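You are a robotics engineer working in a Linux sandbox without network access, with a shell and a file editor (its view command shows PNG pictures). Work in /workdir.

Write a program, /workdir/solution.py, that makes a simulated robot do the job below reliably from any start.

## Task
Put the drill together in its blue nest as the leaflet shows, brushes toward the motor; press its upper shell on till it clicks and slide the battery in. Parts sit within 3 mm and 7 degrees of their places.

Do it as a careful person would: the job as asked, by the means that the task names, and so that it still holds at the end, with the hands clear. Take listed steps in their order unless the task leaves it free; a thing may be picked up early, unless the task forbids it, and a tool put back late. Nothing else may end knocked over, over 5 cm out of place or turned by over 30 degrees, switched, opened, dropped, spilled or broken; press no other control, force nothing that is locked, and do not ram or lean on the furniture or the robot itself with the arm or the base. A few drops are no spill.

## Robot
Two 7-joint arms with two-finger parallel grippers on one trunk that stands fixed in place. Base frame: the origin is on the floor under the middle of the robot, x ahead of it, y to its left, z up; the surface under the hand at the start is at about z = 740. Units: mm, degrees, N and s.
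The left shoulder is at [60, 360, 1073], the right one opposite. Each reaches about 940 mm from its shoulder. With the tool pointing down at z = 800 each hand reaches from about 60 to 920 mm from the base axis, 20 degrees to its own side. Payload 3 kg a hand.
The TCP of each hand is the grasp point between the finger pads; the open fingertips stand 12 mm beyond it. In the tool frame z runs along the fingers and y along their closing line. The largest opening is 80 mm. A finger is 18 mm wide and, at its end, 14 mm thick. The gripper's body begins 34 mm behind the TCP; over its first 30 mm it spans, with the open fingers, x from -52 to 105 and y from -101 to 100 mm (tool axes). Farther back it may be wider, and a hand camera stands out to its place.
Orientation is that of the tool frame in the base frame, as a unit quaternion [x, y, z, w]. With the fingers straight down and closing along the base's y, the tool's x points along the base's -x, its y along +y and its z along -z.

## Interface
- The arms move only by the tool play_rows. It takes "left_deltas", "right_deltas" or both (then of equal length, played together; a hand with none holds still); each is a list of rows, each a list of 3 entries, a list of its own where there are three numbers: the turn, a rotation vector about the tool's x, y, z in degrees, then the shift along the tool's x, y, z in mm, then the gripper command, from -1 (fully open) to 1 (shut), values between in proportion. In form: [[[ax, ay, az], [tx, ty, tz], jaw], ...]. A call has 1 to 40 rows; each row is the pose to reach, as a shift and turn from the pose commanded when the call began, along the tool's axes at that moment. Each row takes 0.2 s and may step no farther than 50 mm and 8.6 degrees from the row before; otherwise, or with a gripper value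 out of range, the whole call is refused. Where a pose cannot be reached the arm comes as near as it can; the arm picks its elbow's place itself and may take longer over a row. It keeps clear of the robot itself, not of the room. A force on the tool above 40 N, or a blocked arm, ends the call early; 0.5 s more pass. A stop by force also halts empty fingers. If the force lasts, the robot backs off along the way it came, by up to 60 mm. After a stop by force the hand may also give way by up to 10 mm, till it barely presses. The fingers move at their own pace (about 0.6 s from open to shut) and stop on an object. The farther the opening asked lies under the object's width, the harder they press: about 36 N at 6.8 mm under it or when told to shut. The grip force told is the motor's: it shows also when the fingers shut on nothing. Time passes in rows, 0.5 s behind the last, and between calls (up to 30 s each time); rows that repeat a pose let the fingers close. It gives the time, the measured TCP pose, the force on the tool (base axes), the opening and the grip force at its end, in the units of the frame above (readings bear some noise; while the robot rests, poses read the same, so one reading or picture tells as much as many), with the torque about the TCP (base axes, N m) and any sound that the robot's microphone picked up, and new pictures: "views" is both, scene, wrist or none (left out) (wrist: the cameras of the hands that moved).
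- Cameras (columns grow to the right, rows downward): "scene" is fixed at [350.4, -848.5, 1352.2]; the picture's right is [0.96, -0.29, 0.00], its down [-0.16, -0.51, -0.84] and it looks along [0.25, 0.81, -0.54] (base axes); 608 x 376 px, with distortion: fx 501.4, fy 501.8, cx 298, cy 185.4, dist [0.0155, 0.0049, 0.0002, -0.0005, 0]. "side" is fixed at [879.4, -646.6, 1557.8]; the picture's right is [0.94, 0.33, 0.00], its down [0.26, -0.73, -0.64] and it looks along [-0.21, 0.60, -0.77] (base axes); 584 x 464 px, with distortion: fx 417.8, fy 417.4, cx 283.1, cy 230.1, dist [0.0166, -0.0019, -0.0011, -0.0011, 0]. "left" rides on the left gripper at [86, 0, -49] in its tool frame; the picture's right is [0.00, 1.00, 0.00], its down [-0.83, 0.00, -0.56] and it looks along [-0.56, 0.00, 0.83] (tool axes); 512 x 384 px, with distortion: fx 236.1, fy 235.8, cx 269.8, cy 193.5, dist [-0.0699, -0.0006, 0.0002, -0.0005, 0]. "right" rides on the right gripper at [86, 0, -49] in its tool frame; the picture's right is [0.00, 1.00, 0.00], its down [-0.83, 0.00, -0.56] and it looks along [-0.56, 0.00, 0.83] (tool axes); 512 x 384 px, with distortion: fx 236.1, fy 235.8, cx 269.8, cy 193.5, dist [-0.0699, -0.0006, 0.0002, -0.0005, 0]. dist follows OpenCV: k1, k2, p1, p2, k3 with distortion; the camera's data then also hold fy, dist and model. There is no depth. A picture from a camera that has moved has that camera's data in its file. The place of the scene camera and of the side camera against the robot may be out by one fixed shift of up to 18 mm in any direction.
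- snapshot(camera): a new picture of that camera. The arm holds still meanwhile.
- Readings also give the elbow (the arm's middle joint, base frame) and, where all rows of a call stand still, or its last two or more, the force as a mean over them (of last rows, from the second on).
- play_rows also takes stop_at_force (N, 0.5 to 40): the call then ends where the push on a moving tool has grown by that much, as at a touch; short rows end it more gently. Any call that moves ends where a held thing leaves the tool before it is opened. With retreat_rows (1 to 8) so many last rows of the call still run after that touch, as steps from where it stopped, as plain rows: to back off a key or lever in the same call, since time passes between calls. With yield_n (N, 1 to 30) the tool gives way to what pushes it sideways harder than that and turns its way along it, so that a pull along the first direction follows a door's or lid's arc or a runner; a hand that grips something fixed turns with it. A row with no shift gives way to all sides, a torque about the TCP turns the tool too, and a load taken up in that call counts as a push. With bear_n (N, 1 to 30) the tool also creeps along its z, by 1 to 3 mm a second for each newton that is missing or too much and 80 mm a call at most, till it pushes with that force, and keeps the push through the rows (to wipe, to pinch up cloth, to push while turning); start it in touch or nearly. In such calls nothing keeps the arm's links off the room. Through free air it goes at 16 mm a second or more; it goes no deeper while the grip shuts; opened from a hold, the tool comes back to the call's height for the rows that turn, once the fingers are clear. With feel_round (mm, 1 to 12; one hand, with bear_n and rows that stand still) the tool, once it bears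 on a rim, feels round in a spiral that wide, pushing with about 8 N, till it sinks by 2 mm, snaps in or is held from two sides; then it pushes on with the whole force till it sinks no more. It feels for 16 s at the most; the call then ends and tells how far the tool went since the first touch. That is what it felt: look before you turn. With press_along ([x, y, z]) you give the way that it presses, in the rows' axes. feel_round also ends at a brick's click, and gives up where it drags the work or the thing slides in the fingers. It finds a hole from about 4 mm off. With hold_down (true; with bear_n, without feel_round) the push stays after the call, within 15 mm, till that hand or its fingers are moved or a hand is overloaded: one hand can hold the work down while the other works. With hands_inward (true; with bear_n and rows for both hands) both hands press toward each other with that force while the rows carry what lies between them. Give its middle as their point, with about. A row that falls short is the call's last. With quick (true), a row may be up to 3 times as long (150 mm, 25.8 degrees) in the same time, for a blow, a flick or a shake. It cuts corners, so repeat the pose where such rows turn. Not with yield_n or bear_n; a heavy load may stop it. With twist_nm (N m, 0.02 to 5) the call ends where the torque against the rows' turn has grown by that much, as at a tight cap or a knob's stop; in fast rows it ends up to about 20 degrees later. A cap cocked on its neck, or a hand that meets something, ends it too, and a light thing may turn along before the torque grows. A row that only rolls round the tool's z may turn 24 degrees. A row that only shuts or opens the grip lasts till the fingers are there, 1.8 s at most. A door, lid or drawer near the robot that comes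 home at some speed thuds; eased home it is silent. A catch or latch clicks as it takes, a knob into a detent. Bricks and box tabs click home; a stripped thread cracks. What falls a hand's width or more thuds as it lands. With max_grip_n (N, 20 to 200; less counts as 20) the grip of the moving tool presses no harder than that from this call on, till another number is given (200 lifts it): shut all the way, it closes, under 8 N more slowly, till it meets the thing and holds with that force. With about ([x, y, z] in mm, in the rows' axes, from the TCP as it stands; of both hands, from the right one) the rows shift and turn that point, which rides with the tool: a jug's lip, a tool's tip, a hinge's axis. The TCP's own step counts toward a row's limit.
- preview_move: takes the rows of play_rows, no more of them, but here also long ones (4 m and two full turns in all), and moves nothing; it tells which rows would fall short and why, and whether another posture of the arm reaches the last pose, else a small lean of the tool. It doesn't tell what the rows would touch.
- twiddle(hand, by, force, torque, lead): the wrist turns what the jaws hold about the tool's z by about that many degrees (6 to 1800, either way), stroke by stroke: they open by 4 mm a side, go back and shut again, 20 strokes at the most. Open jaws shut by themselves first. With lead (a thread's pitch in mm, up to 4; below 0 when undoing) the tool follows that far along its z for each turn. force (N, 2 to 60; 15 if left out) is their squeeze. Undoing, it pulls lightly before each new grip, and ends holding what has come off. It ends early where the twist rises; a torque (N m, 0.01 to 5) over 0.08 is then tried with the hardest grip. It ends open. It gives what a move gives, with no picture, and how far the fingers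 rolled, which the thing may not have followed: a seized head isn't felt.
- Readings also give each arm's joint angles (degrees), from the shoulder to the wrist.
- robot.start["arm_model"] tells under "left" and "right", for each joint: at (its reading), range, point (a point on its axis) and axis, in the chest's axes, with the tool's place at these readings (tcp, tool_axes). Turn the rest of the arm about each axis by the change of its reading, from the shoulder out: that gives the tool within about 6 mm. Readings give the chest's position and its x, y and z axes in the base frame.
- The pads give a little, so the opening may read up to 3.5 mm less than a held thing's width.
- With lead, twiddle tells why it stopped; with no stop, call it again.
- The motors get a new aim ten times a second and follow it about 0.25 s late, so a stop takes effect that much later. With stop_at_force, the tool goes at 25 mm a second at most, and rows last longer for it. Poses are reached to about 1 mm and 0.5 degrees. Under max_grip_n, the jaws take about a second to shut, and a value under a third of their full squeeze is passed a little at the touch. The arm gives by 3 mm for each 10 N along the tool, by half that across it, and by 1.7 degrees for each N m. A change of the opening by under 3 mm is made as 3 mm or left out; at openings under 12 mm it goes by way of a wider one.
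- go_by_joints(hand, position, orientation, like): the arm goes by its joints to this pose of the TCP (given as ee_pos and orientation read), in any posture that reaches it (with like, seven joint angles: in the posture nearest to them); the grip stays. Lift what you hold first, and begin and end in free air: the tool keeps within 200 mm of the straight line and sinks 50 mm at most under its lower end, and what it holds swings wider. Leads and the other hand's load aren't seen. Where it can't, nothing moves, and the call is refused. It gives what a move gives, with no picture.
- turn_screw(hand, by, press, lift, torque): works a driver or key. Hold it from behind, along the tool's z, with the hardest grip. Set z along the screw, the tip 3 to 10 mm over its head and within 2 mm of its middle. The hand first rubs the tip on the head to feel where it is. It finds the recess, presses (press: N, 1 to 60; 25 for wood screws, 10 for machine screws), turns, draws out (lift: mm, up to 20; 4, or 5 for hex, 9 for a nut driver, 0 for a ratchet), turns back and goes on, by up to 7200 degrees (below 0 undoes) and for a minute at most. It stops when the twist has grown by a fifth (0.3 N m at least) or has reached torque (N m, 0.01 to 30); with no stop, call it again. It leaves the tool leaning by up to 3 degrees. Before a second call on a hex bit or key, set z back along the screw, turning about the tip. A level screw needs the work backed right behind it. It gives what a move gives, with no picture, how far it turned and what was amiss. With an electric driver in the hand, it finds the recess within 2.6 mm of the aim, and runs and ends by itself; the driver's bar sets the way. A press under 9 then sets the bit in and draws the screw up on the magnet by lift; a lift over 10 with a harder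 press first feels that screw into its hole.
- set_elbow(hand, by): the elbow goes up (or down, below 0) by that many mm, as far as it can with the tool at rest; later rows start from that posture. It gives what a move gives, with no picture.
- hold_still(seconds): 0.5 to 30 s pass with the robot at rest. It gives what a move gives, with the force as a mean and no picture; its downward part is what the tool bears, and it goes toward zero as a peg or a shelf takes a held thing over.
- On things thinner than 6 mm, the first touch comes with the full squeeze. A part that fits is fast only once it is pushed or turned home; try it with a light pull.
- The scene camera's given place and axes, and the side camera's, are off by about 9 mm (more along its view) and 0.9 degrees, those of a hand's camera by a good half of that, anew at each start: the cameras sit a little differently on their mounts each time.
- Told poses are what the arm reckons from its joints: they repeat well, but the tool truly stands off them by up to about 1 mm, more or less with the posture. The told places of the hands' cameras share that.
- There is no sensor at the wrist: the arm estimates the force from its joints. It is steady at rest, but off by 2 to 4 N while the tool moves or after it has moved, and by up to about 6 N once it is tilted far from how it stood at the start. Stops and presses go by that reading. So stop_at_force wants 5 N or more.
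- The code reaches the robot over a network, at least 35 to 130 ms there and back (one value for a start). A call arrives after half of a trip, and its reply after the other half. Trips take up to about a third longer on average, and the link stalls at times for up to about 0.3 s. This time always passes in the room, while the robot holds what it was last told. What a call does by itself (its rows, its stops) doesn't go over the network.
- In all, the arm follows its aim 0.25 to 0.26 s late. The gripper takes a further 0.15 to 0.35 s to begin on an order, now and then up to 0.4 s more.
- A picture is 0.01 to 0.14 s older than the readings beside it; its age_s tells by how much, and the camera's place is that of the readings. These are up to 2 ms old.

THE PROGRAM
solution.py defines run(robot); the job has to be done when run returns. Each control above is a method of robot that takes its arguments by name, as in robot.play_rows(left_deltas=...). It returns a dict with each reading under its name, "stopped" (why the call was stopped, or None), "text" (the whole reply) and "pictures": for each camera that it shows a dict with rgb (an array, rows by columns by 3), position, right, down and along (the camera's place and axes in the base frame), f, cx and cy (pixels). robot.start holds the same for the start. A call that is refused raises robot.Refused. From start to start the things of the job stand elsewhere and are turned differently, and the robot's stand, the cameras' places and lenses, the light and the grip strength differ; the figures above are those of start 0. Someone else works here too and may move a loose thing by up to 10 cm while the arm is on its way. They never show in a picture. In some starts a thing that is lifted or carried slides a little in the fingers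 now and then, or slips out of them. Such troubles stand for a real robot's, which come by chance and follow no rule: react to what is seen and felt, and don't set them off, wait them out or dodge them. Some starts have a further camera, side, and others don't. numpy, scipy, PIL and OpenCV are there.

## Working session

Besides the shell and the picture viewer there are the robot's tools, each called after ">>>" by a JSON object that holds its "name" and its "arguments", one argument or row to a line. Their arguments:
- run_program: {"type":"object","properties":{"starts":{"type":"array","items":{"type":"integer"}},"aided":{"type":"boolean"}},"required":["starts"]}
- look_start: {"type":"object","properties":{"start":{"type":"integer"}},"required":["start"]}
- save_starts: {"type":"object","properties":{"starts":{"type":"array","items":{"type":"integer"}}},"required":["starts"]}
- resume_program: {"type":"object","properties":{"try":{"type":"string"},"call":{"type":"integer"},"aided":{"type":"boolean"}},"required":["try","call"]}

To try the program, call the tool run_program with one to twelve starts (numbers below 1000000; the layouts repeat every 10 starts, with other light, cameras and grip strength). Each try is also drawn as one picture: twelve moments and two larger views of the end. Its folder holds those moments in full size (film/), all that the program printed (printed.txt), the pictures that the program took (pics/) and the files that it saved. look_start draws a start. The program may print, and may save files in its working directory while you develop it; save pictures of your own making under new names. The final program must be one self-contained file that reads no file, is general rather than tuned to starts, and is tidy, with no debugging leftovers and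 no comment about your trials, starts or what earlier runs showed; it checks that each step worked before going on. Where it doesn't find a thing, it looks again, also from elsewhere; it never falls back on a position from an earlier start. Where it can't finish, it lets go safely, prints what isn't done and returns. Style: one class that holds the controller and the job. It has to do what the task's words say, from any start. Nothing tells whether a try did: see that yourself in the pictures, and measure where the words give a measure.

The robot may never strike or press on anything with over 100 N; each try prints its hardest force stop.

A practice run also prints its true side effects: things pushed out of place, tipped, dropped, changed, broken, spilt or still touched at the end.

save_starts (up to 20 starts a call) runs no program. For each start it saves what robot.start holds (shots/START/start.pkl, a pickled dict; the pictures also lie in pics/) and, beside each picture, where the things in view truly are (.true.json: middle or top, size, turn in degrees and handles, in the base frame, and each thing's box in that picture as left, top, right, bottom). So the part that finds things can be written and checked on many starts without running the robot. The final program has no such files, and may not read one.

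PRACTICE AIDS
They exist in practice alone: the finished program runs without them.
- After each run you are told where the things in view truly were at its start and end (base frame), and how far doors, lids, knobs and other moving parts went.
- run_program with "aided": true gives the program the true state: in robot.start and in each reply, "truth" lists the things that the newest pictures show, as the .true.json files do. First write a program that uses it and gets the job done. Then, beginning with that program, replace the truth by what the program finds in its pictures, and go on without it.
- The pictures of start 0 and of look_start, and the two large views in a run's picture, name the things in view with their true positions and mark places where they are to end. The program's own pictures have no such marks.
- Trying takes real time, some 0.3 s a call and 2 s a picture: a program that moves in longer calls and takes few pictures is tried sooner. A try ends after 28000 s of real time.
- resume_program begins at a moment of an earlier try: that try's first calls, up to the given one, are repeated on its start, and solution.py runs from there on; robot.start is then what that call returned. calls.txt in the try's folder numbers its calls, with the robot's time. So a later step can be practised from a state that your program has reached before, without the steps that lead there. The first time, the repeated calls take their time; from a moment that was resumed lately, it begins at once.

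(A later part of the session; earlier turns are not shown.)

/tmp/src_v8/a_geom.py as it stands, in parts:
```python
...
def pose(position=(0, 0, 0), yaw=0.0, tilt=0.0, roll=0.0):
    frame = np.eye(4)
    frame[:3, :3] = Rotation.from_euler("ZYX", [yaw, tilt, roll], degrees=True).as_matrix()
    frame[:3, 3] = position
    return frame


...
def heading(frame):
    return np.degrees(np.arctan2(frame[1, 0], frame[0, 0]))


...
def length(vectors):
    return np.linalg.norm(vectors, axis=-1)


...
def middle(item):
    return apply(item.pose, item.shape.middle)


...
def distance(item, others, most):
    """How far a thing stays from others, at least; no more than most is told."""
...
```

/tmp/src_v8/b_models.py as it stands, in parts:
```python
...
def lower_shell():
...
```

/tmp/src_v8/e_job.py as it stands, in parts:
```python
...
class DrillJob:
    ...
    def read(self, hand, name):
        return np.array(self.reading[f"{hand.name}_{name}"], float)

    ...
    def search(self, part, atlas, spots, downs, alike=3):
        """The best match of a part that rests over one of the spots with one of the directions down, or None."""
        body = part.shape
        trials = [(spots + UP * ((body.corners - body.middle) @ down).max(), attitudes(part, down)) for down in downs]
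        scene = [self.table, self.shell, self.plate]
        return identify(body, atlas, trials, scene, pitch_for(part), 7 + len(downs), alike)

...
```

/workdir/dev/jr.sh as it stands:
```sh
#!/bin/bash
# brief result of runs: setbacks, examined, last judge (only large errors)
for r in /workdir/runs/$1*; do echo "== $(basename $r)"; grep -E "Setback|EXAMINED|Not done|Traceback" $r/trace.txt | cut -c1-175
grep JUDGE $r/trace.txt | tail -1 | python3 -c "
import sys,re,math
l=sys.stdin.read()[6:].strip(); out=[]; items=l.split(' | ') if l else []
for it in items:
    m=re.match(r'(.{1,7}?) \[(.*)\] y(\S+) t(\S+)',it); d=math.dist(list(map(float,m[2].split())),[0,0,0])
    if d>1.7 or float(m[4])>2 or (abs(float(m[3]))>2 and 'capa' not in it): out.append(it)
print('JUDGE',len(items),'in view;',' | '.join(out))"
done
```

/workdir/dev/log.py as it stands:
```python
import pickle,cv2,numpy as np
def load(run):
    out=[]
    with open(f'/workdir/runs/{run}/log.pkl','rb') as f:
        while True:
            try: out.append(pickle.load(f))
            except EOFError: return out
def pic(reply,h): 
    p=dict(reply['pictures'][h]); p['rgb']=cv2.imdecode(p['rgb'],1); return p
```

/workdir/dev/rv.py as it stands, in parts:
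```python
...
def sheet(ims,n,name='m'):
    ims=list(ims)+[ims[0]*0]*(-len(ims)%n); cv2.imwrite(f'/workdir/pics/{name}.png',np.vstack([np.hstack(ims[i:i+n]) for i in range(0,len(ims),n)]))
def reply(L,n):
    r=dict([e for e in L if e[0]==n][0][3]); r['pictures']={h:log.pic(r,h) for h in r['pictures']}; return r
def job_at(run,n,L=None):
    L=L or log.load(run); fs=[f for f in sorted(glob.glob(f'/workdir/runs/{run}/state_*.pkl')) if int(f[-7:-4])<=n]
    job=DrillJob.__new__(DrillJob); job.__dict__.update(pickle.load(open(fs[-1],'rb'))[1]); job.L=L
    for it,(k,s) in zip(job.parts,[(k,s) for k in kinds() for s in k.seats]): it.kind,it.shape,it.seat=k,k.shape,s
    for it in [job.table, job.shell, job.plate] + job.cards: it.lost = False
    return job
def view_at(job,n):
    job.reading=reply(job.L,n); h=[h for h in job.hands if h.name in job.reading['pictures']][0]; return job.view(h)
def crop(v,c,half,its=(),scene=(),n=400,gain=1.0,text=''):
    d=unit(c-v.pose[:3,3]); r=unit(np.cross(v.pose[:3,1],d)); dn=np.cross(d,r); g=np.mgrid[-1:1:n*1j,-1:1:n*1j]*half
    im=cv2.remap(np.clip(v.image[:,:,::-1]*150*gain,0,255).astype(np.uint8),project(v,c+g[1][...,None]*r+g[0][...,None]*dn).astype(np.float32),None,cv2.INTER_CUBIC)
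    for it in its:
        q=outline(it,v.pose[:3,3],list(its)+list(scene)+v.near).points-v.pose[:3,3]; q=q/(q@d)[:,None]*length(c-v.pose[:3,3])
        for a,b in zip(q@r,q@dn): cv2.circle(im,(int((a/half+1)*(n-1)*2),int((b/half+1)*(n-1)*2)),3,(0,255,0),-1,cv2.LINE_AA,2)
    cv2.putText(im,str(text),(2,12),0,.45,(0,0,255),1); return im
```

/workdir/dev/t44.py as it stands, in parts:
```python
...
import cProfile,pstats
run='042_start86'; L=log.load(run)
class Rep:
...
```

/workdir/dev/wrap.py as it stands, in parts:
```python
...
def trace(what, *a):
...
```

```bash
cd /workdir; bash dev/jr.sh 045; for r in runs/045_*; do grep JUDGE $r/trace.txt | tail -1 | tr '|' '\n' | grep "revers\|belt" | tr '\n' ' '; echo; grep -h "fit seated" $r/trace.txt | awk '{for(i=1;i<=NF;i++) if($i=="support") print $(i+1), $4}' | sort -n | head -3 | tr '\n' ';'; echo; done
```

```text
== 045_start100
Setback: the brush holder stands otherwise than it seemed.
Setback: the gear unit slipped out of the fingers.
#231 EXAMINED gear unit [822 251 761] up [-0.00 -0.00 1.00] yaw -176 score 0.45 truth [([822.0, 250.0, 761.0], -176.0, 28)] cpu 125
JUDGE 15 in view; gear un [-0.0 -0.1 0.0] y0 t22 | reversi [0.0 0.5 -0.9] y0 t4
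== 045_start101
JUDGE 15 in view; reversi [-0.0 -0.5 -0.9] y0 t4
== 045_start102
Setback: the reversing lever is not where it was.
#152 EXAMINED reversing lever [591 254 751] up [0.00 0.00 1.00] yaw -163 score 0.73 truth [([590.0, 253.0, 751.0], -163.0, 0)] cpu 107
Setback: the capacitor slipped out of the fingers.
#329 EXAMINED capacitor [688 81 755] up [0.00 -0.00 1.00] yaw 80 score 0.73 truth [([688.0, 81.0, 755.0], 17.0, 0)] cpu 143
JUDGE 15 in view; reversi [0.1 -0.4 -0.9] y-0 t5
== 045_start104
JUDGE 15 in view; reversi [-0.1 -0.5 -0.9] y0 t5 | belt cl [0.9 -0.4 0.1] y0 t4
== 045_start98
Setback: the speed slide stands otherwise than it seemed.
JUDGE 15 in view; reversi [-0.1 0.5 -0.9] y0 t5 | belt cl [0.9 0.5 0.1] y0 t3
== 045_start99
Setback: the gear unit is not where it was.
#224 EXAMINED gear unit [773 204 761] up [-0.03 -0.01 1.00] yaw -85 score 0.12 truth [([768.0, 242.0, 761.0], 94.0, 38)] cpu 121
#236 EXAMINED gear unit [768 243 761] up [0.00 0.01 1.00] yaw 94 score 0.47 truth [([768.0, 242.0, 761.0], 94.0, 38)] cpu 134
JUDGE 15 in view; gear un [-1.0 -1.1 0.0] y0 t45 | reversi [0.0 0.5 -0.9] y0 t5 | belt cl [1.6 0.3 0.1] y0 t4
 reversi [0.0 0.5 -0.9] y0 t4   belt cl [0.6 0.3 0.1] y0 t1  
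0.45 trigger;0.47 gear;0.49 battery;
 reversi [-0.0 -0.5 -0.9] y0 t4   belt cl [0.8 -0.5 0.1] y0 t2  
0.36 trigger;0.44 terminal;0.46 belt;
 reversi [0.1 -0.4 -0.9] y-0 t5   belt cl [1.4 -0.8 0.1] y-0 t2  
0.47 trigger;0.53 speed;0.54 brush;
 reversi [-0.1 -0.5 -0.9] y0 t5   belt cl [0.9 -0.4 0.1] y0 t4  
0.45 gear;0.51 trigger;0.54 trigger;
 reversi [-0.1 0.5 -0.9] y0 t5   belt cl [0.9 0.5 0.1] y0 t3  
0.44 gear;0.45 trigger;0.49 motor;
 reversi [0.0 0.5 -0.9] y0 t5   belt cl [1.6 0.3 0.1] y0 t4  
0.42 trigger;0.51 gear;0.52 control;
```

```bash
cd /workdir; cat > dev/t45.py <<'E'
exec(open('/workdir/dev/rv.py').read()); trace=lambda *a:None
ims=[]
for run in ('045_start98','045_start99','045_start100'):
    L=log.load(run); last=None
    for e in L:
        for t in e[3].get('truth') or []:
            if 'gear' in t['name']:
                k=(t['centre'],t['yaw'],t['tilt'])
                if last is None or abs(k[2]-last[2])>1: print(run,e[0],k,t.get('size'),t.get('foot_top_z')); 
                last=k
    ns=[int(l.split()[0][1:]) for l in open(f'/workdir/runs/{run}/trace.txt') if 'recognise gear' in l][-3:]
    ns+=[int(l.split()[0][1:]) for l in open(f'/workdir/runs/{run}/trace.txt') if 'fit seated gear' in l][:1]
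    for n in ns:
        job=job_at(run,n,L); v=view_at(job,n); c=[t for t in job.reading['truth'] if 'gear' in t['name']][0]['centre']
        ims.append(crop(v,np.array(c),70,n=320,gain=1.5,text=f'{run} {n}'))
sheet(ims,4)
E
python3 dev/t45.py
```

```text
045_start98 0 ([817.0, 234.0, 760.0], -37.0, 0) [124.0, 41.0, 41.0] [740.0, 781.0]
045_start99 0 ([774.0, 172.0, 760.0], 85.0, 0) [124.0, 41.0, 41.0] [740.0, 781.0]
045_start99 220 ([768.0, 242.0, 761.0], 94.0, 38) [124.0, 41.0, 41.0] [732.0, 790.0]
045_start99 354 ([698.0, -8.0, 770.0], -90.0, 41) [124.0, 41.0, 41.0] [741.0, 799.0]
045_start99 355 ([698.0, -7.0, 770.0], -90.0, 44) [124.0, 41.0, 41.0] [741.0, 799.0]
045_start100 0 ([822.0, 246.0, 760.0], -173.0, 0) [124.0, 41.0, 41.0] [740.0, 781.0]
045_start100 227 ([822.0, 250.0, 761.0], -176.0, 28) [124.0, 41.0, 41.0] [733.0, 789.0]
045_start100 368 ([700.0, -7.0, 770.0], -90.0, 22) [124.0, 41.0, 41.0] [743.0, 797.0]
```

View /workdir/pics/m.png

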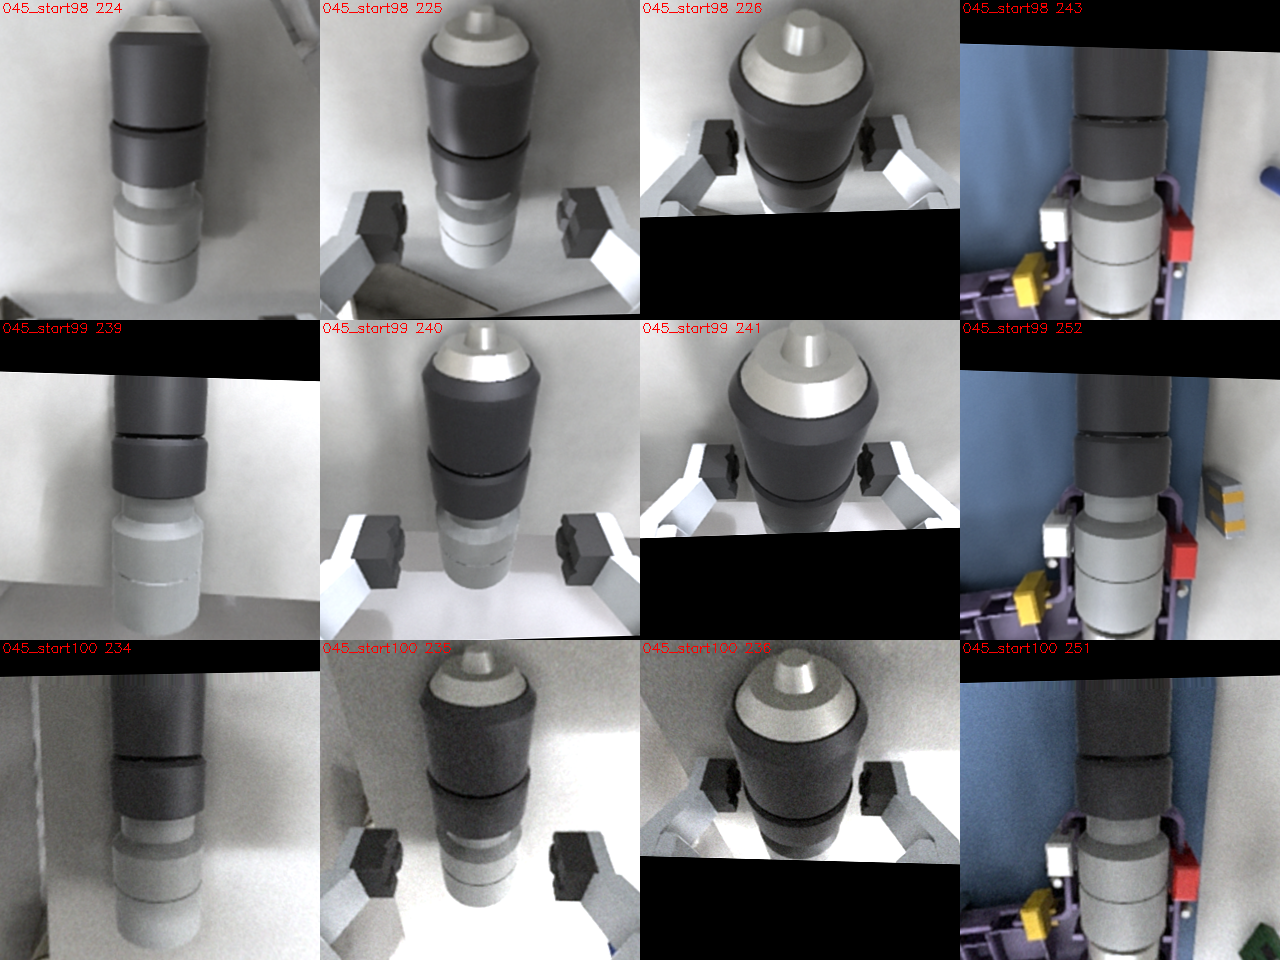

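>>> {"name": "run_program", "arguments": {
  "starts": [107,108,109,110,111,112],
  "aided": true
}}

```text
start 107: the program ran to its end; ended at 906 s after 401 calls; force stops 0; side effects: none; picture: runs/046_start107/film.png
truly, at the start (base frame, mm): gear unit with chuck middle [765.0, 269.0, 760.0], turned -80.0 degrees; drill motor middle [799.0, 61.0, 758.0], turned -114.0 degrees; brass brush holder middle [571.0, 312.0, 752.0], turned 81.0 degrees; brass brush holder middle [416.0, 52.0, 752.0], turned 46.0 degrees; dust filter middle [482.0, 196.0, 753.0], turned 17.0 degrees; red speed slide middle [481.0, 87.0, 751.0], turned 60.0 degrees; white work light middle [434.0, 139.0, 751.0], turned 141.0 degrees; yellow reversing lever middle [527.0, 249.0, 751.0], turned 1.0 degrees; belt clip middle [696.0, 353.0, 751.0], turned -119.0 degrees; trigger switch middle [689.0, 254.0, 756.0], turned 165.0 degrees; blue capacitor middle [830.0, 252.0, 755.0], turned 41.0 degrees; green control board middle [434.0, -118.0, 756.0], turned 140.0 degrees; grey terminal block middle [721.0, -125.0, 755.0], turned -3.0 degrees; drill battery middle [555.0, -244.0, 764.0], turned 169.0 degrees; upper drill shell middle [712.0, -265.0, 752.0], turned 21.0 degrees; lower drill shell middle [637.0, 16.0, 758.0], turned -90.0 degrees
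truly, at the end (base frame, mm): gear unit with chuck middle [699.0, 93.0, 770.0], turned -90.0 degrees; drill motor middle [699.0, -6.0, 770.0], turned -90.0 degrees; brass brush holder middle [714.0, -26.0, 770.0], turned 90.0 degrees; brass brush holder middle [685.0, -25.0, 770.0], turned -90.0 degrees; dust filter middle [700.0, -46.0, 770.0], turned -90.0 degrees; red speed slide middle [728.0, 57.0, 770.0], turned -90.0 degrees; white work light middle [672.0, 67.0, 770.0], turned 90.0 degrees; yellow reversing lever middle [658.0, 32.0, 769.0], turned 10.0 degrees; belt clip middle [581.0, -35.0, 770.0], turned -170.0 degrees; trigger switch middle [639.0, 14.0, 770.0], turned -80.0 degrees; blue capacitor middle [619.0, -2.0, 769.0], turned -120.0 degrees; green control board middle [604.0, -5.0, 770.0], turned 100.0 degrees; grey terminal block middle [592.0, -8.0, 769.0], turned -80.0 degrees; drill battery middle [549.0, -15.0, 770.0], turned -80.0 degrees; upper drill shell middle [638.0, 16.0, 782.0], turned -90.0 degrees
The drill is together.
cpu 134 real 810 robot 906 calls 401

start 108: the program ran to its end; ended at 1071 s after 431 calls; force stops 0; side effects: none; picture: runs/046_start108/film.png
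truly, at the start (base frame, mm): gear unit with chuck middle [817.0, 234.0, 760.0], turned -37.0 degrees; drill motor middle [759.0, 78.0, 758.0], turned 7.0 degrees; brass brush holder middle [766.0, -215.0, 752.0], turned -62.0 degrees; brass brush holder middle [605.0, 201.0, 752.0], turned -16.0 degrees; dust filter middle [659.0, 121.0, 753.0], turned 164.0 degrees; red speed slide middle [483.0, 87.0, 751.0], turned -174.0 degrees; white work light middle [788.0, 135.0, 751.0], turned -143.0 degrees; yellow reversing lever middle [417.0, 257.0, 751.0], turned 3.0 degrees; belt clip middle [470.0, 206.0, 751.0], turned -32.0 degrees; trigger switch middle [391.0, 82.0, 756.0], turned 33.0 degrees; blue capacitor middle [787.0, -23.0, 755.0], turned 55.0 degrees; green control board middle [699.0, -178.0, 756.0], turned 170.0 degrees; grey terminal block middle [718.0, -362.0, 755.0], turned 45.0 degrees; drill battery middle [437.0, -207.0, 764.0], turned 26.0 degrees; upper drill shell middle [588.0, -319.0, 752.0], turned 11.0 degrees; lower drill shell middle [637.0, -84.0, 758.0], turned -90.0 degrees
truly, at the end (base frame, mm): gear unit with chuck middle [699.0, -7.0, 770.0], turned -90.0 degrees; drill motor middle [700.0, -105.0, 770.0], turned -90.0 degrees; brass brush holder middle [714.0, -125.0, 770.0], turned 90.0 degrees; brass brush holder middle [685.0, -125.0, 770.0], turned -90.0 degrees; dust filter middle [700.0, -146.0, 770.0], turned 90.0 degrees; red speed slide middle [727.0, -44.0, 770.0], turned -90.0 degrees; white work light middle [672.0, -33.0, 770.0], turned 91.0 degrees; yellow reversing lever middle [658.0, -68.0, 769.0], turned 10.0 degrees; belt clip middle [581.0, -135.0, 770.0], turned -170.0 degrees; trigger switch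 middle [640.0, -86.0, 770.0], turned -80.0 degrees; blue capacitor middle [619.0, -103.0, 769.0], turned -126.0 degrees; green control board middle [604.0, -106.0, 770.0], turned 100.0 degrees; grey terminal block middle [592.0, -108.0, 769.0], turned 100.0 degrees; drill battery middle [550.0, -114.0, 770.0], turned -80.0 degrees; upper drill shell middle [638.0, -85.0, 782.0], turned -90.0 degrees
Setback: the belt clip slipped out of the fingers.
Setback: the battery slipped out of the fingers.
Setback: the battery slipped out of the fingers.
The drill is together.
cpu 185 real 959 robot 1070 calls 431

start 109: the program ran to its end; ended at 1105 s after 522 calls; force stops 0; side effects: none; picture: runs/046_start109/film.png
truly, at the start (base frame, mm): gear unit with chuck middle [774.0, 172.0, 760.0], turned 85.0 degrees; drill motor middle [792.0, -5.0, 758.0], turned -92.0 degrees; brass brush holder middle [504.0, 129.0, 752.0], turned 70.0 degrees; brass brush holder middle [662.0, 237.0, 752.0], turned 33.0 degrees; dust filter middle [475.0, 175.0, 753.0], turned -52.0 degrees; red speed slide middle [759.0, 58.0, 751.0], turned -72.0 degrees; white work light middle [575.0, 170.0, 751.0], turned 147.0 degrees; yellow reversing lever middle [478.0, 254.0, 751.0], turned 107.0 degrees; belt clip middle [678.0, 142.0, 751.0], turned -143.0 degrees; trigger switch middle [419.0, 38.0, 756.0], turned -50.0 degrees; blue capacitor middle [660.0, -249.0, 755.0], turned -67.0 degrees; green control board middle [720.0, -248.0, 756.0], turned 160.0 degrees; grey terminal block middle [751.0, -23.0, 755.0], turned -80.0 degrees; drill battery middle [502.0, -312.0, 764.0], turned -35.0 degrees; upper drill shell middle [694.0, -393.0, 752.0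], turned 104.0 degrees; lower drill shell middle [637.0, -84.0, 758.0], turned -90.0 degrees
truly, at the end (base frame, mm): gear unit with chuck middle [700.0, -8.0, 770.0], turned -90.0 degrees; drill motor middle [700.0, -106.0, 770.0], turned -90.0 degrees; brass brush holder middle [714.0, -125.0, 770.0], turned 90.0 degrees; brass brush holder middle [685.0, -125.0, 770.0], turned -90.0 degrees; dust filter middle [700.0, -147.0, 770.0], turned -90.0 degrees; red speed slide middle [727.0, -43.0, 770.0], turned -90.0 degrees; white work light middle [672.0, -33.0, 770.0], turned 90.0 degrees; yellow reversing lever middle [658.0, -68.0, 769.0], turned 10.0 degrees; belt clip middle [580.0, -136.0, 770.0], turned -170.0 degrees; trigger switch middle [640.0, -86.0, 770.0], turned -80.0 degrees; blue capacitor middle [619.0, -103.0, 769.0], turned -149.0 degrees; green control board middle [604.0, -105.0, 770.0], turned 100.0 degrees; grey terminal block middle [592.0, -108.0, 769.0], turned -80.0 degrees; drill battery middle [550.0, -114.0, 770.0], turned -81.0 degrees; upper drill shell middle [638.0, -84.0, 782.0], turned -90.0 degrees
Setback: the brush holder stands otherwise than it seemed.
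Setback: the reversing lever stands otherwise than it seemed.
Setback: the reversing lever is not where it was.
Setback: the belt clip does not go in.
The drill is together.
cpu 163 real 964 robot 1105 calls 522

start 110: the program ran to its end; ended at 848 s after 401 calls; force stops 0; side effects: none; picture: runs/046_start110/film.png
truly, at the start (base frame, mm): gear unit with chuck middle [822.0, 246.0, 760.0], turned -173.0 degrees; drill motor middle [768.0, 60.0, 758.0], turned -46.0 degrees; brass brush holder middle [658.0, 156.0, 752.0], turned 26.0 degrees; brass brush holder middle [881.0, 162.0, 752.0], turned 150.0 degrees; dust filter middle [786.0, -42.0, 753.0], turned 67.0 degrees; red speed slide middle [469.0, 2.0, 751.0], turned -161.0 degrees; white work light middle [567.0, 199.0, 751.0], turned 72.0 degrees; yellow reversing lever middle [499.0, 133.0, 751.0], turned 116.0 degrees; belt clip middle [710.0, 128.0, 751.0], turned -167.0 degrees; trigger switch middle [501.0, 246.0, 756.0], turned 122.0 degrees; blue capacitor middle [615.0, 105.0, 755.0], turned -46.0 degrees; green control board middle [781.0, -105.0, 756.0], turned 65.0 degrees; grey terminal block middle [629.0, -236.0, 755.0], turned 25.0 degrees; drill battery middle [404.0, -141.0, 764.0], turned -146.0 degrees; upper drill shell middle [702.0, -358.0, 752.0], turned -6.0 degrees; lower drill shell middle [637.0, -84.0, 758.0], turned -90.0 degrees
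truly, at the end (base frame, mm): gear unit with chuck middle [700.0, -9.0, 770.0], turned -90.0 degrees; drill motor middle [699.0, -106.0, 770.0], turned -90.0 degrees; brass brush holder middle [685.0, -126.0, 770.0], turned -93.0 degrees; brass brush holder middle [714.0, -125.0, 770.0], turned 90.0 degrees; dust filter middle [699.0, -147.0, 770.0], turned 90.0 degrees; red speed slide middle [728.0, -44.0, 770.0], turned -90.0 degrees; white work light middle [672.0, -34.0, 770.0], turned 90.0 degrees; yellow reversing lever middle [658.0, -67.0, 769.0], turned 10.0 degrees; belt clip middle [580.0, -135.0, 770.0], turned -170.0 degrees; trigger switch middle [640.0, -86.0, 770.0], turned -80.0 degrees; blue capacitor middle [619.0, -102.0, 769.0], turned -105.0 degrees; green control board middle [603.0, -105.0, 770.0], turned -80.0 degrees; grey terminal block middle [592.0, -107.0, 769.0], turned 100.0 degrees; drill battery middle [550.0, -114.0, 770.0], turned -81.0 degrees; upper drill shell middle [638.0, -84.0, 782.0], turned -90.0 degrees
Setback: the brush holder stands otherwise than it seemed.
The drill is together.
cpu 149 real 841 robot 848 calls 401

start 111: the program ran to its end; ended at 978 s after 433 calls; force stops 0; side effects: none; picture: runs/046_start111/film.png
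truly, at the start (base frame, mm): gear unit with chuck middle [812.0, 172.0, 760.0], turned 37.0 degrees; drill motor middle [854.0, -47.0, 758.0], turned -84.0 degrees; brass brush holder middle [658.0, 97.0, 752.0], turned 88.0 degrees; brass brush holder middle [714.0, 54.0, 752.0], turned 149.0 degrees; dust filter middle [419.0, 7.0, 753.0], turned 9.0 degrees; red speed slide middle [522.0, 23.0, 751.0], turned -19.0 degrees; white work light middle [833.0, -127.0, 751.0], turned 156.0 degrees; yellow reversing lever middle [423.0, -46.0, 751.0], turned 20.0 degrees; belt clip middle [458.0, -222.0, 751.0], turned -54.0 degrees; trigger switch middle [615.0, 120.0, 756.0], turned -88.0 degrees; blue capacitor middle [724.0, 109.0, 755.0], turned 88.0 degrees; green control board middle [833.0, 86.0, 756.0], turned 57.0 degrees; grey terminal block middle [767.0, 78.0, 755.0], turned 39.0 degrees; drill battery middle [558.0, -303.0, 764.0], turned 57.0 degrees; upper drill shell middle [762.0, -393.0, 752.0], turned 96.0 degrees; lower drill shell middle [687.0, -134.0, 758.0], turned -90.0 degrees
truly, at the end (base frame, mm): gear unit with chuck middle [749.0, -59.0, 770.0], turned -90.0 degrees; drill motor middle [750.0, -156.0, 770.0], turned -91.0 degrees; brass brush holder middle [735.0, -175.0, 770.0], turned -90.0 degrees; brass brush holder middle [764.0, -176.0, 770.0], turned 90.0 degrees; dust filter middle [750.0, -197.0, 770.0], turned -90.0 degrees; red speed slide middle [778.0, -94.0, 770.0], turned -90.0 degrees; white work light middle [722.0, -84.0, 770.0], turned 90.0 degrees; yellow reversing lever middle [708.0, -118.0, 769.0], turned 10.0 degrees; belt clip middle [631.0, -186.0, 770.0], turned -170.0 degrees; trigger switch middle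 [690.0, -137.0, 770.0], turned -81.0 degrees; blue capacitor middle [669.0, -153.0, 769.0], turned 26.0 degrees; green control board middle [654.0, -155.0, 770.0], turned -81.0 degrees; grey terminal block middle [641.0, -158.0, 769.0], turned -80.0 degrees; drill battery middle [599.0, -165.0, 770.0], turned -80.0 degrees; upper drill shell middle [688.0, -135.0, 782.0], turned -90.0 degrees
Setback: the work light is not where it was.
The drill is together.
cpu 155 real 897 robot 978 calls 433

start 112: the program ran to its end; ended at 968 s after 428 calls; force stops 0; side effects: none; picture: runs/046_start112/film.png
truly, at the start (base frame, mm): gear unit with chuck middle [565.0, 191.0, 760.0], turned 149.0 degrees; drill motor middle [480.0, -23.0, 758.0], turned 17.0 degrees; brass brush holder middle [638.0, 280.0, 752.0], turned -54.0 degrees; brass brush holder middle [718.0, 105.0, 752.0], turned 50.0 degrees; dust filter middle [777.0, 169.0, 753.0], turned 45.0 degrees; red speed slide middle [806.0, -93.0, 751.0], turned -48.0 degrees; white work light middle [780.0, -1.0, 751.0], turned -107.0 degrees; yellow reversing lever middle [680.0, 212.0, 751.0], turned -156.0 degrees; belt clip middle [556.0, 100.0, 751.0], turned -138.0 degrees; trigger switch middle [446.0, 122.0, 756.0], turned 61.0 degrees; blue capacitor middle [765.0, 219.0, 755.0], turned 126.0 degrees; green control board middle [491.0, -86.0, 756.0], turned 148.0 degrees; grey terminal block middle [705.0, -197.0, 755.0], turned 171.0 degrees; drill battery middle [474.0, -305.0, 764.0], turned 10.0 degrees; upper drill shell middle [683.0, -328.0, 752.0], turned 8.0 degrees; lower drill shell middle [637.0, -84.0, 758.0], turned -90.0 degrees
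truly, at the end (base frame, mm): gear unit with chuck middle [700.0, -7.0, 770.0], turned -90.0 degrees; drill motor middle [699.0, -106.0, 770.0], turned -90.0 degrees; brass brush holder middle [714.0, -126.0, 770.0], turned 90.0 degrees; brass brush holder middle [685.0, -126.0, 770.0], turned -90.0 degrees; dust filter middle [700.0, -147.0, 770.0], turned 90.0 degrees; red speed slide middle [728.0, -44.0, 770.0], turned -90.0 degrees; white work light middle [673.0, -33.0, 770.0], turned 90.0 degrees; yellow reversing lever middle [658.0, -68.0, 769.0], turned 10.0 degrees; belt clip middle [580.0, -135.0, 770.0], turned -170.0 degrees; trigger switch middle [640.0, -86.0, 770.0], turned -80.0 degrees; blue capacitor middle [619.0, -102.0, 769.0], turned -100.0 degrees; green control board middle [604.0, -105.0, 770.0], turned 99.0 degrees; grey terminal block middle [592.0, -106.0, 769.0], turned 100.0 degrees; drill battery middle [549.0, -114.0, 770.0], turned -80.0 degrees; upper drill shell middle [638.0, -84.0, 782.0], turned -90.0 degrees
Setback: the work light stands otherwise than it seemed.
Setback: the work light stands otherwise than it seemed.
The drill is together.
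cpu 146 real 853 robot 968 calls 428
```

```bash
cd /workdir; bash dev/jr.sh 046
```

```text
== 046_start107
JUDGE 15 in view; reversi [0.0 -0.5 -0.9] y0 t5
== 046_start108
Setback: the belt clip slipped out of the fingers.
#176 EXAMINED belt clip [470 205 751] up [0.00 0.00 1.00] yaw -31 score 0.44 truth [([470.0, 205.0, 751.0], -32.0, 0)] cpu 115
Setback: the battery slipped out of the fingers.
#363 EXAMINED battery [446 -242 764] up [0.00 0.00 1.00] yaw 33 score 0.80 truth [([445.0, -241.0, 764.0], 33.0, 0)] cpu 164
Setback: the battery slipped out of the fingers.
#383 EXAMINED battery [458 -254 764] up [-0.00 0.00 1.00] yaw 31 score 0.77 truth [([457.0, -253.0, 764.0], 31.0, 0)] cpu 180
JUDGE 15 in view; reversi [0.1 -0.4 -0.9] y-0 t5 | belt cl [0.5 0.2 0.1] y-0 t4
== 046_start109
Setback: the brush holder stands otherwise than it seemed.
Setback: the reversing lever stands otherwise than it seemed.
Setback: the reversing lever is not where it was.
#138 EXAMINED reversing lever [406 275 751] up [-0.00 0.00 1.00] yaw 107 score 0.67 truth [([406.0, 275.0, 751.0], 105.0, 0)] cpu 110
Setback: the belt clip does not go in.
JUDGE 15 in view; reversi [0.0 -0.5 -0.9] y0 t5 | belt cl [1.7 -0.6 0.1] y0 t2
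== 046_start110
Setback: the brush holder stands otherwise than it seemed.
JUDGE 15 in view; brush h [0.9 -0.4 -0.1] y-3 t0 | reversi [-1.0 -0.5 -0.9] y0 t4 | belt cl [0.7 -0.6 0.1] y0 t3
== 046_start111
Setback: the work light is not where it was.
#155 EXAMINED work light [479 -108 751] up [0.00 -0.00 1.00] yaw 142 score 0.40 truth [([480.0, -107.0, 751.0], 144.0, 0)] cpu 116
JUDGE 15 in view; reversi [-0.9 -0.4 -0.9] y-0 t6
== 046_start112
Setback: the work light stands otherwise than it seemed.
Setback: the work light stands otherwise than it seemed.
JUDGE 15 in view; reversi [-0.1 -0.5 -0.9] y0 t6
```

```bash
cd /workdir; n=$(grep -n "PLAN belt" runs/046_start109/trace.txt | head -1 | cut -d: -f1); sed -n "$n,\$p" runs/046_start109/trace.txt | grep -v "  \. " | head -64 | cut -c1-170; echo; grep -E "PLAN work|recognise work|Setback" runs/046_start112/trace.txt | cut -c1-150
```

```text
#207 PLAN belt clip left cost 1 at [670 135 764 -143 0 0] w 12 25   cpu 118 t 472
#208   fit shell support 0.00 delta [0.45 0.40 0.22 0.00 0.00 -0.11]
#209   recognise belt clip [0.33] newest 0.33
#210   recognise belt clip [0.3] newest 0.29
#211   recognise belt clip [0.32] newest 0.36
#211   fit before grip support 0.00 delta [1.13 1.93 -1.01 -0.30 0.14 0.51]
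#213 TILT belt clip 1 t 488.4
#215 TILT belt clip 0 t 495.8
#215   fit in hand support 0.00 delta [0.01 -0.25 -0.42 0.04 0.00 -0.44]
#216   fit in hand support 0.00 delta [-0.05 -0.50 -0.40 -0.09 0.08 0.79]
#216   fit shell support 0.00 delta [0.21 0.20 0.41 0.00 0.00 -0.10]
#220 note over [-0.27 0.14 13.24 -0.04 -0.46 0.02]
#221 TILT belt clip 1 t 503.3
#221 note down belt clip [-0.47 0.72 10.54 0.10 -0.24 0.02]
#223   fit in hand support 0.00 delta [-0.04 -0.20 -0.41 -0.13 0.05 0.72]
#223   fit shell support 0.00 delta [-0.13 0.11 0.18 0.00 0.00 0.11]
#226 note over [-0.22 -0.27 15.27 -0.33 0.14 -0.09]
#227 note down belt clip [-0.62 0.35 10.17 -0.20 0.36 -0.09]
#229   fit in hand support 0.00 delta [-0.04 -0.08 -0.43 0.02 0.03 0.75]
#229   fit shell support 0.00 delta [-0.49 0.54 0.12 0.00 0.00 0.13]
#230 note over [0.18 -0.25 15.24 -0.15 -0.45 -0.22]
#231 note down belt clip [0.18 0.35 10.34 -0.15 -0.45 -0.22]
#233   fit in hand support 0.00 delta [-0.04 -0.09 -0.44 0.12 0.03 0.87]
#233   fit shell support 0.00 delta [0.21 -0.10 -0.14 0.00 0.00 0.01]
#236 note over [-0.27 0.04 14.37 0.23 -0.02 0.24]
#237 note down belt clip [0.01 0.74 10.47 0.37 0.31 0.24]
#239   fit in hand support 0.00 delta [-0.02 0.01 -0.40 -0.05 -0.02 0.83]
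#239   fit shell support 0.00 delta [0.38 -0.59 -0.66 0.00 0.00 -0.04]
#243 note over [-0.23 -0.17 14.46 -0.48 -0.19 0.29]
#244 note down belt clip [-0.04 0.60 10.86 -0.47 -0.08 0.29]
#246   fit in hand support 0.00 delta [-0.03 -0.02 -0.43 0.08 0.01 0.75]
#246   fit shell support 0.00 delta [-0.28 0.13 0.47 0.00 0.00 -0.03]
#247 note over [-0.13 -0.22 15.96 0.23 -0.02 -0.15]
#248 note down belt clip [-0.26 0.21 10.66 0.23 -0.02 -0.15]
#250   fit in hand support 0.00 delta [-0.04 -0.01 -0.43 0.11 0.03 0.75]
#250   fit shell support 0.00 delta [-0.18 -0.02 -0.00 0.00 0.00 -0.05]
#253 note over [0.14 0.09 14.76 0.23 -0.02 -0.10]
#254 note down belt clip [-0.13 0.94 10.66 0.23 -0.02 -0.10]
#256   fit in hand support 0.00 delta [-0.03 0.01 -0.42 -0.00 -0.01 0.79]
#256   fit shell support 0.00 delta [-0.09 0.12 0.23 0.00 0.00 0.20]
#263 note over [1.01 0.03 13.06 -0.24 -0.09 0.17]
#264 note down belt clip [0.67 0.96 10.46 -0.35 -0.09 0.17]
#266   fit in hand support 0.00 delta [-0.04 0.03 -0.43 -0.08 0.04 0.71]
#266   fit shell support 0.00 delta [-0.08 0.05 0.04 0.00 0.00 0.15]
#273 note over [0.38 0.20 13.31 0.02 0.23 -0.34]
#274 note down belt clip [-0.64 1.59 10.21 0.03 0.34 -0.21]
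#276   fit in hand support 0.00 delta [-0.03 -0.01 -0.41 -0.10 0.02 0.68]
#276   fit shell support 0.00 delta [0.08 -0.09 -0.19 0.00 0.00 0.00]
#283 note over [-0.64 -0.40 12.89 0.20 -0.36 0.24]
#284 note down belt clip [-0.40 1.28 10.49 0.21 -0.25 0.24]
#289 TILT belt clip 0 t 587.9
Setback: the belt clip does not go in.
#291 PLAN belt clip left cost 1 at [670 135 764 37 -0 -0] w 12 25   cpu 123 t 590
#292   fit shell support 0.00 delta [-0.28 -1.18 -1.15 0.00 0.00 0.19]
#293   recognise belt clip [0.28] newest 0.28
#294   recognise belt clip [0.26] newest 0.23
#295   recognise belt clip [0.27] newest 0.3
#295   fit before grip support 0.00 delta [0.17 0.32 -0.93 0.09 0.04 -0.04]
#298   fit in hand support 0.00 delta [-0.03 -0.07 -0.11 0.15 0.05 -0.25]
#299   fit in hand support 0.00 delta [-0.03 -0.03 -0.43 0.14 0.04 -0.42]
#299   fit shell support 0.00 delta [0.23 -0.17 0.21 0.00 0.00 -0.03]
#301 note over [0.33 0.18 14.88 -0.11 0.01 -0.03]
#302 note down belt clip [0.12 0.72 1.08 -0.11 0.01 -0.03]
#306   fit seated belt clip support 0.44 delta [-0.13 1.55 1.41 1.85 -0.62 -0.34]

#164 PLAN work light left cost 7 at [781 -1 765 -17 -12 -0] w 15 28  to [440 40 765 -17 -12 0] cpu 103 t 385
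#165   recognise work light [0.42, 0.16, 0.26, 0.11] newest 0.42
#166   recognise work light [0.31, 0.01, 0.13, 0.01] newest 0.2
#167   recognise work light [0.27, -0.02, 0.13, -0.02] newest 0.23
#178 PLAN work light right cost 9 at [440 40 763 163 0 0] w 15 28   cpu 105 t 415
#180   recognise work light [0.31, 0.2, 0.32, 0.17] newest 0.32
Setback: the work light stands otherwise than it seemed.
#181 PLAN work light right cost 0 at [441 35 763 75 -0 -0] w 11 24   cpu 105 t 426
#183   recognise work light [0.42, 0.12, 0.47, 0.14] newest 0.47
Setback: the work light stands otherwise than it seemed.
#184 PLAN work light right cost 9 at [441 35 764 -18 0 -0] w 15 28   cpu 106 t 433
#186   recognise work light [0.34, 0.18, 0.31, 0.14] newest 0.34
#187   recognise work light [0.33, 0.13, 0.26, 0.11] newest 0.31
#188   recognise work light [0.34, 0.08, 0.25, 0.08] newest 0.35
```

```bash
cd /workdir; cat > dev/t46.py <<'E'
import glob,re,collections,numpy as np
M=collections.defaultdict(list); F=collections.defaultdict(list)
for f in sorted(glob.glob('/workdir/runs/0[34]*/trace.txt')):
    if int(f.split('/')[3][:3])<31: continue
    cur=[]
    for l in open(f):
        m=re.search(r'recognise (.*?) \[(.*)\] newest',l)
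        if 'PLAN' in l: cur=[]
        if m and ',' in m[2] and 'None' not in m[2]:
            s=np.array(eval(m[2])); cur.append(round(s[0]-s[1:].max(),2)); name=m[1]; last=s
            if len(cur)==3 and 'capac' not in name: M[name].append((max(cur),cur,f.split('/')[3]))
        if 'stands otherwise' in l and cur: F[name].append((len(cur),cur[-1],int(last.argmax())))
for k,v in M.items():
    v.sort(); print(k,len(v),'median',np.median([x[1] for x in v],0),[x[1] for x in v[:5]])
for k,v in F.items(): print(k,len(v),' '.join('%d:%.2f/%d'%x for x in v))
E
python3 dev/t46.py | sed 's/np.float64//g' | cut -c1-900
```

```text
brush holder 132 median [0.18 0.15 0.14] [[(0.05), (0.07), (0.08)], [(0.05), (0.08), (0.08)], [(0.08), (0.07), (0.05)], [(0.09), (0.08), (0.08)], [(0.09), (0.08), (0.08)]]
dust filter 66 median [0.655 0.705 0.72 ] [[(0.62), (0.59), (0.47)], [(0.62), (0.6), (0.52)], [(0.54), (0.64), (0.64)], [(0.62), (0.6), (0.65)], [(0.53), (0.59), (0.66)]]
reversing lever 49 median [0.12 0.15 0.15] [[(0.04), (0.05), (0.05)], [(0.02), (0.07), (0.08)], [(0.04), (0.06), (0.08)], [(0.08), (0.05), (0.07)], [(0.08), (0.09), (0.09)]]
work light 62 median [0.065 0.07  0.08 ] [[(0.02), (0.03), (0.05)], [(0.04), (0.03), (0.05)], [(0.04), (0.04), (0.05)], [(0.05), (0.03), (0.05)], [(0.05), (0.04), (0.04)]]
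speed slide 56 median [0.1  0.09 0.09] [[(0.03), (0.03), (0.04)], [(0.04), (0.04), (0.04)], [(0.02), (0.05), (0.05)], [(0.06), (0.06), (0.06)], [(0.03), (0.06), (0.07)]]
terminal block 60 median [0.43 0.45 0.45] [[(0.31), (0.37), (0.36)], [(0.35), (0.36), (0.37)], [(0.37), (0.34), (0.33)], [(0.39), (0.39), (0.38)], [(0.34), (0.39), (0.4)]]
brush holder 18 1:-0.19/3 1:-0.29/3 1:-0.19/3 1:-0.18/2 1:-0.31/3 1:-0.14/3 1:-0.19/3 1:-0.17/2 1:-0.19/2 1:-0.29/3 1:-0.23/3 1:-0.09/2 1:-0.35/3 1:-0.12/3 1:-0.16/2 1:-0.24/3 1:-0.19/2 1:-0.17/3
speed slide 4 1:-0.13/2 1:-0.07/2 1:-0.04/2 1:-0.07/2
reversing lever 1 1:-0.05/2
work light 2 1:-0.01/2 1:-0.05/2
```

```bash
cd /workdir; head -c 1500 dev/cases.py; echo ------; head -c 1500 dev/lay.py; echo; ls shots | tr '\n' ' '; ls shots/0 shots/0/pics | head -20; grep -l "random" dev/t*.py
```

```text
exec(open('/workdir/dev/rv.py').read())
def cases(runs=('025_start10','025_start12','025_start15','025_start17','025_start19')):
    for run in runs:
        L=log.load(run); job=job_at(run,999,L); has={e[0] for e in L if e[3]['pictures'] and e[1]=='play_rows'}
        for k,c in enumerate(pickle.load(open(f'/workdir/runs/{run}/cases.pkl','rb'))):
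            for p,f,l in zip(job.parts,c['poses'],c['lost']): p.pose,p.lost=f,l
            c['tag']=run[-2:]+'.%d'%k; c['job']=job; c['part']=job.parts[c['index']]
            c['closeN']=[n for n in range(c['close'][0]+1,c['close'][1]+1) if n in has]
            yield c
------
exec(open('dev/lib.py').read()); exec(open('src/e_job.py').read()); trace=lambda *a:None
def mk(s):
    vs,parts,nest,leaf=data8(s); job=DrillJob(Record(start=pickle.load(open(f'shots/{s}/start.pkl','rb'))))
    job.shell.pose=job.plate.pose=nest[0].pose; n=nest[0].pose[:3,3]
    job.cards=[thing(LEAF,pose((leaf['centre'][0],leaf['centre'][1],740),leaf['yaw']+90)@pose((-96.5,0,0))),thing(LEAF,pose(n+[146,-548,0]))]
    for p in job.parts:
        q=[q for q in parts if q.kind.name==p.kind.name][0]; parts=[r for r in parts if r is not q]; p.pose=q.pose
    return job
if __name__=='__main__':
  ims=[]
  for s in range(10):
    job=mk(s); im=np.full((400,330,3),255,np.uint8); P=lambda p:np.int32(np.c_[(p[:,0]-360)*.45,(380-p[:,1])*.45]*8)
    for it in job.things():
        for pts in it.shape.solids: cv2.polylines(im,[cv2.convexHull(P(apply(it.pose,pts)))],True,(0,0,0) if not hasattr(it,'kind') else (0,0,200),1,cv2.LINE_AA,3)
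        if hasattr(it,'kind'): cv2.putText(im,it.kind.name[:3],tuple(P(middle(it)[None])[0]//8+[5,-3]),0,.35,(200,0,0))
    cv2.putText(im,str(s),(5,20),0,.7,(0,0,0),2); ims.append(im)
  sheet(ims,5)

0 1 10 11 12 13 14 15 16 17 18 19 2 3 4 5 6 7 8 9 shots/0:
pics
start.pkl

shots/0/pics:
000_left.json
000_left.png
000_left.true.json
000_right.json
000_right.png
000_right.true.json
000_scene.json
000_scene.png
000_scene.true.json
000_side.json
000_side.png
000_side.true.json
dev/t12.py
dev/t13.py
dev/t23.py
dev/t25.py
```

```bash
cd /workdir; export OMP_NUM_THREADS=1 OPENBLAS_NUM_THREADS=1; cat > dev/t47.py <<'E'
# planning on made-up layouts: parts strewn over the region the practice layouts cover
exec(open('/workdir/dev/rv.py').read()); trace=lambda *a:None
runs=['045_start100','045_start101','045_start102','041_start93','045_start104','041_start95','042_start86','046_start107','045_start98','045_start99']
jobs=[]
for run in runs:
    L=log.load(run); n=int(sorted(glob.glob(f'/workdir/runs/{run}/state_*.pkl'))[0][-7:-4]); job=job_at(run,n,L); job.reading=reply(L,0); job.L=None; job.shell.shape=lower_shell(); jobs.append(job)
P=np.array([middle(p) for j in jobs for p in j.parts if p.pose is not None]); print(P.min(0),P.max(0))
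if len(sys.argv)<2:
    for j in jobs:
        print('nest',j.shell.pose[:2,3],'cards',[(c.pose[:2,3].round(),round(heading(c.pose))) for c in j.cards],'min gap parts %.0f'%min(distance(p,[q for q in j.parts if q is not p],60) for p in j.parts),
          'plate %.0f'%min(distance(p,[j.plate],60) for p in j.parts),'card %.0f'%min(distance(p,j.cards,90) for p in j.parts),'r max %.0f'%max(length(middle(p)[:2]) for p in j.parts),'min %.0f'%min(length(middle(p)[:2]) for p in j.parts))
E
python3 dev/t47.py | sed 's/array//g'
```

```text
[ 390.3  -393.52  749.91] [922.56 353.17 764.78]
nest [700.01 -83.47] cards [(([846., -83.]), -1), (([ 846., -629.]), 1)] min gap parts 25 plate 5 card 21 r max 898 min 429
nest [ 749.7  -132.95] cards [(([894., -63.]), 0), (([ 896., -683.]), 1)] min gap parts 23 plate 23 card 21 r max 858 min 420
nest [699.3  -83.18] cards [(([845., -45.]), 0), (([ 845., -631.]), 1)] min gap parts 22 plate 4 card 21 r max 812 min 463
nest [698.86 -83.6 ] cards [(([839., -56.]), 0), (([ 847., -632.]), 1)] min gap parts 15 plate 3 card 16 r max 828 min 469
nest [ 699.03 -133.48] cards [(([ 839., -105.]), 0), (([ 845., -679.]), 1)] min gap parts 20 plate 1 card 35 r max 932 min 449
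nest [698.63 -83.94] cards [(([839., -56.]), 0), (([ 847., -632.]), 1)] min gap parts 26 plate 2 card 31 r max 935 min 400
nest [699.61 -83.47] cards [(([822., -99.]), -6), (([ 846., -631.]), 0)] min gap parts 21 plate 2 card 31 r max 936 min 421
nest [698.76  16.7 ] cards [(([851.,   7.]), 0), (([ 845., -533.]), 1)] min gap parts 23 plate 13 card 21 r max 868 min 420
nest [698.58 -83.71] cards [(([ 843., -110.]), 1), (([ 845., -634.]), 1)] min gap parts 28 plate 1 card 42 r max 850 min 400
nest [699.43 -83.46] cards [(([839., -39.]), 2), (([ 845., -631.]), 1)] min gap parts 19 plate 1 card 17 r max 796 min 421
```

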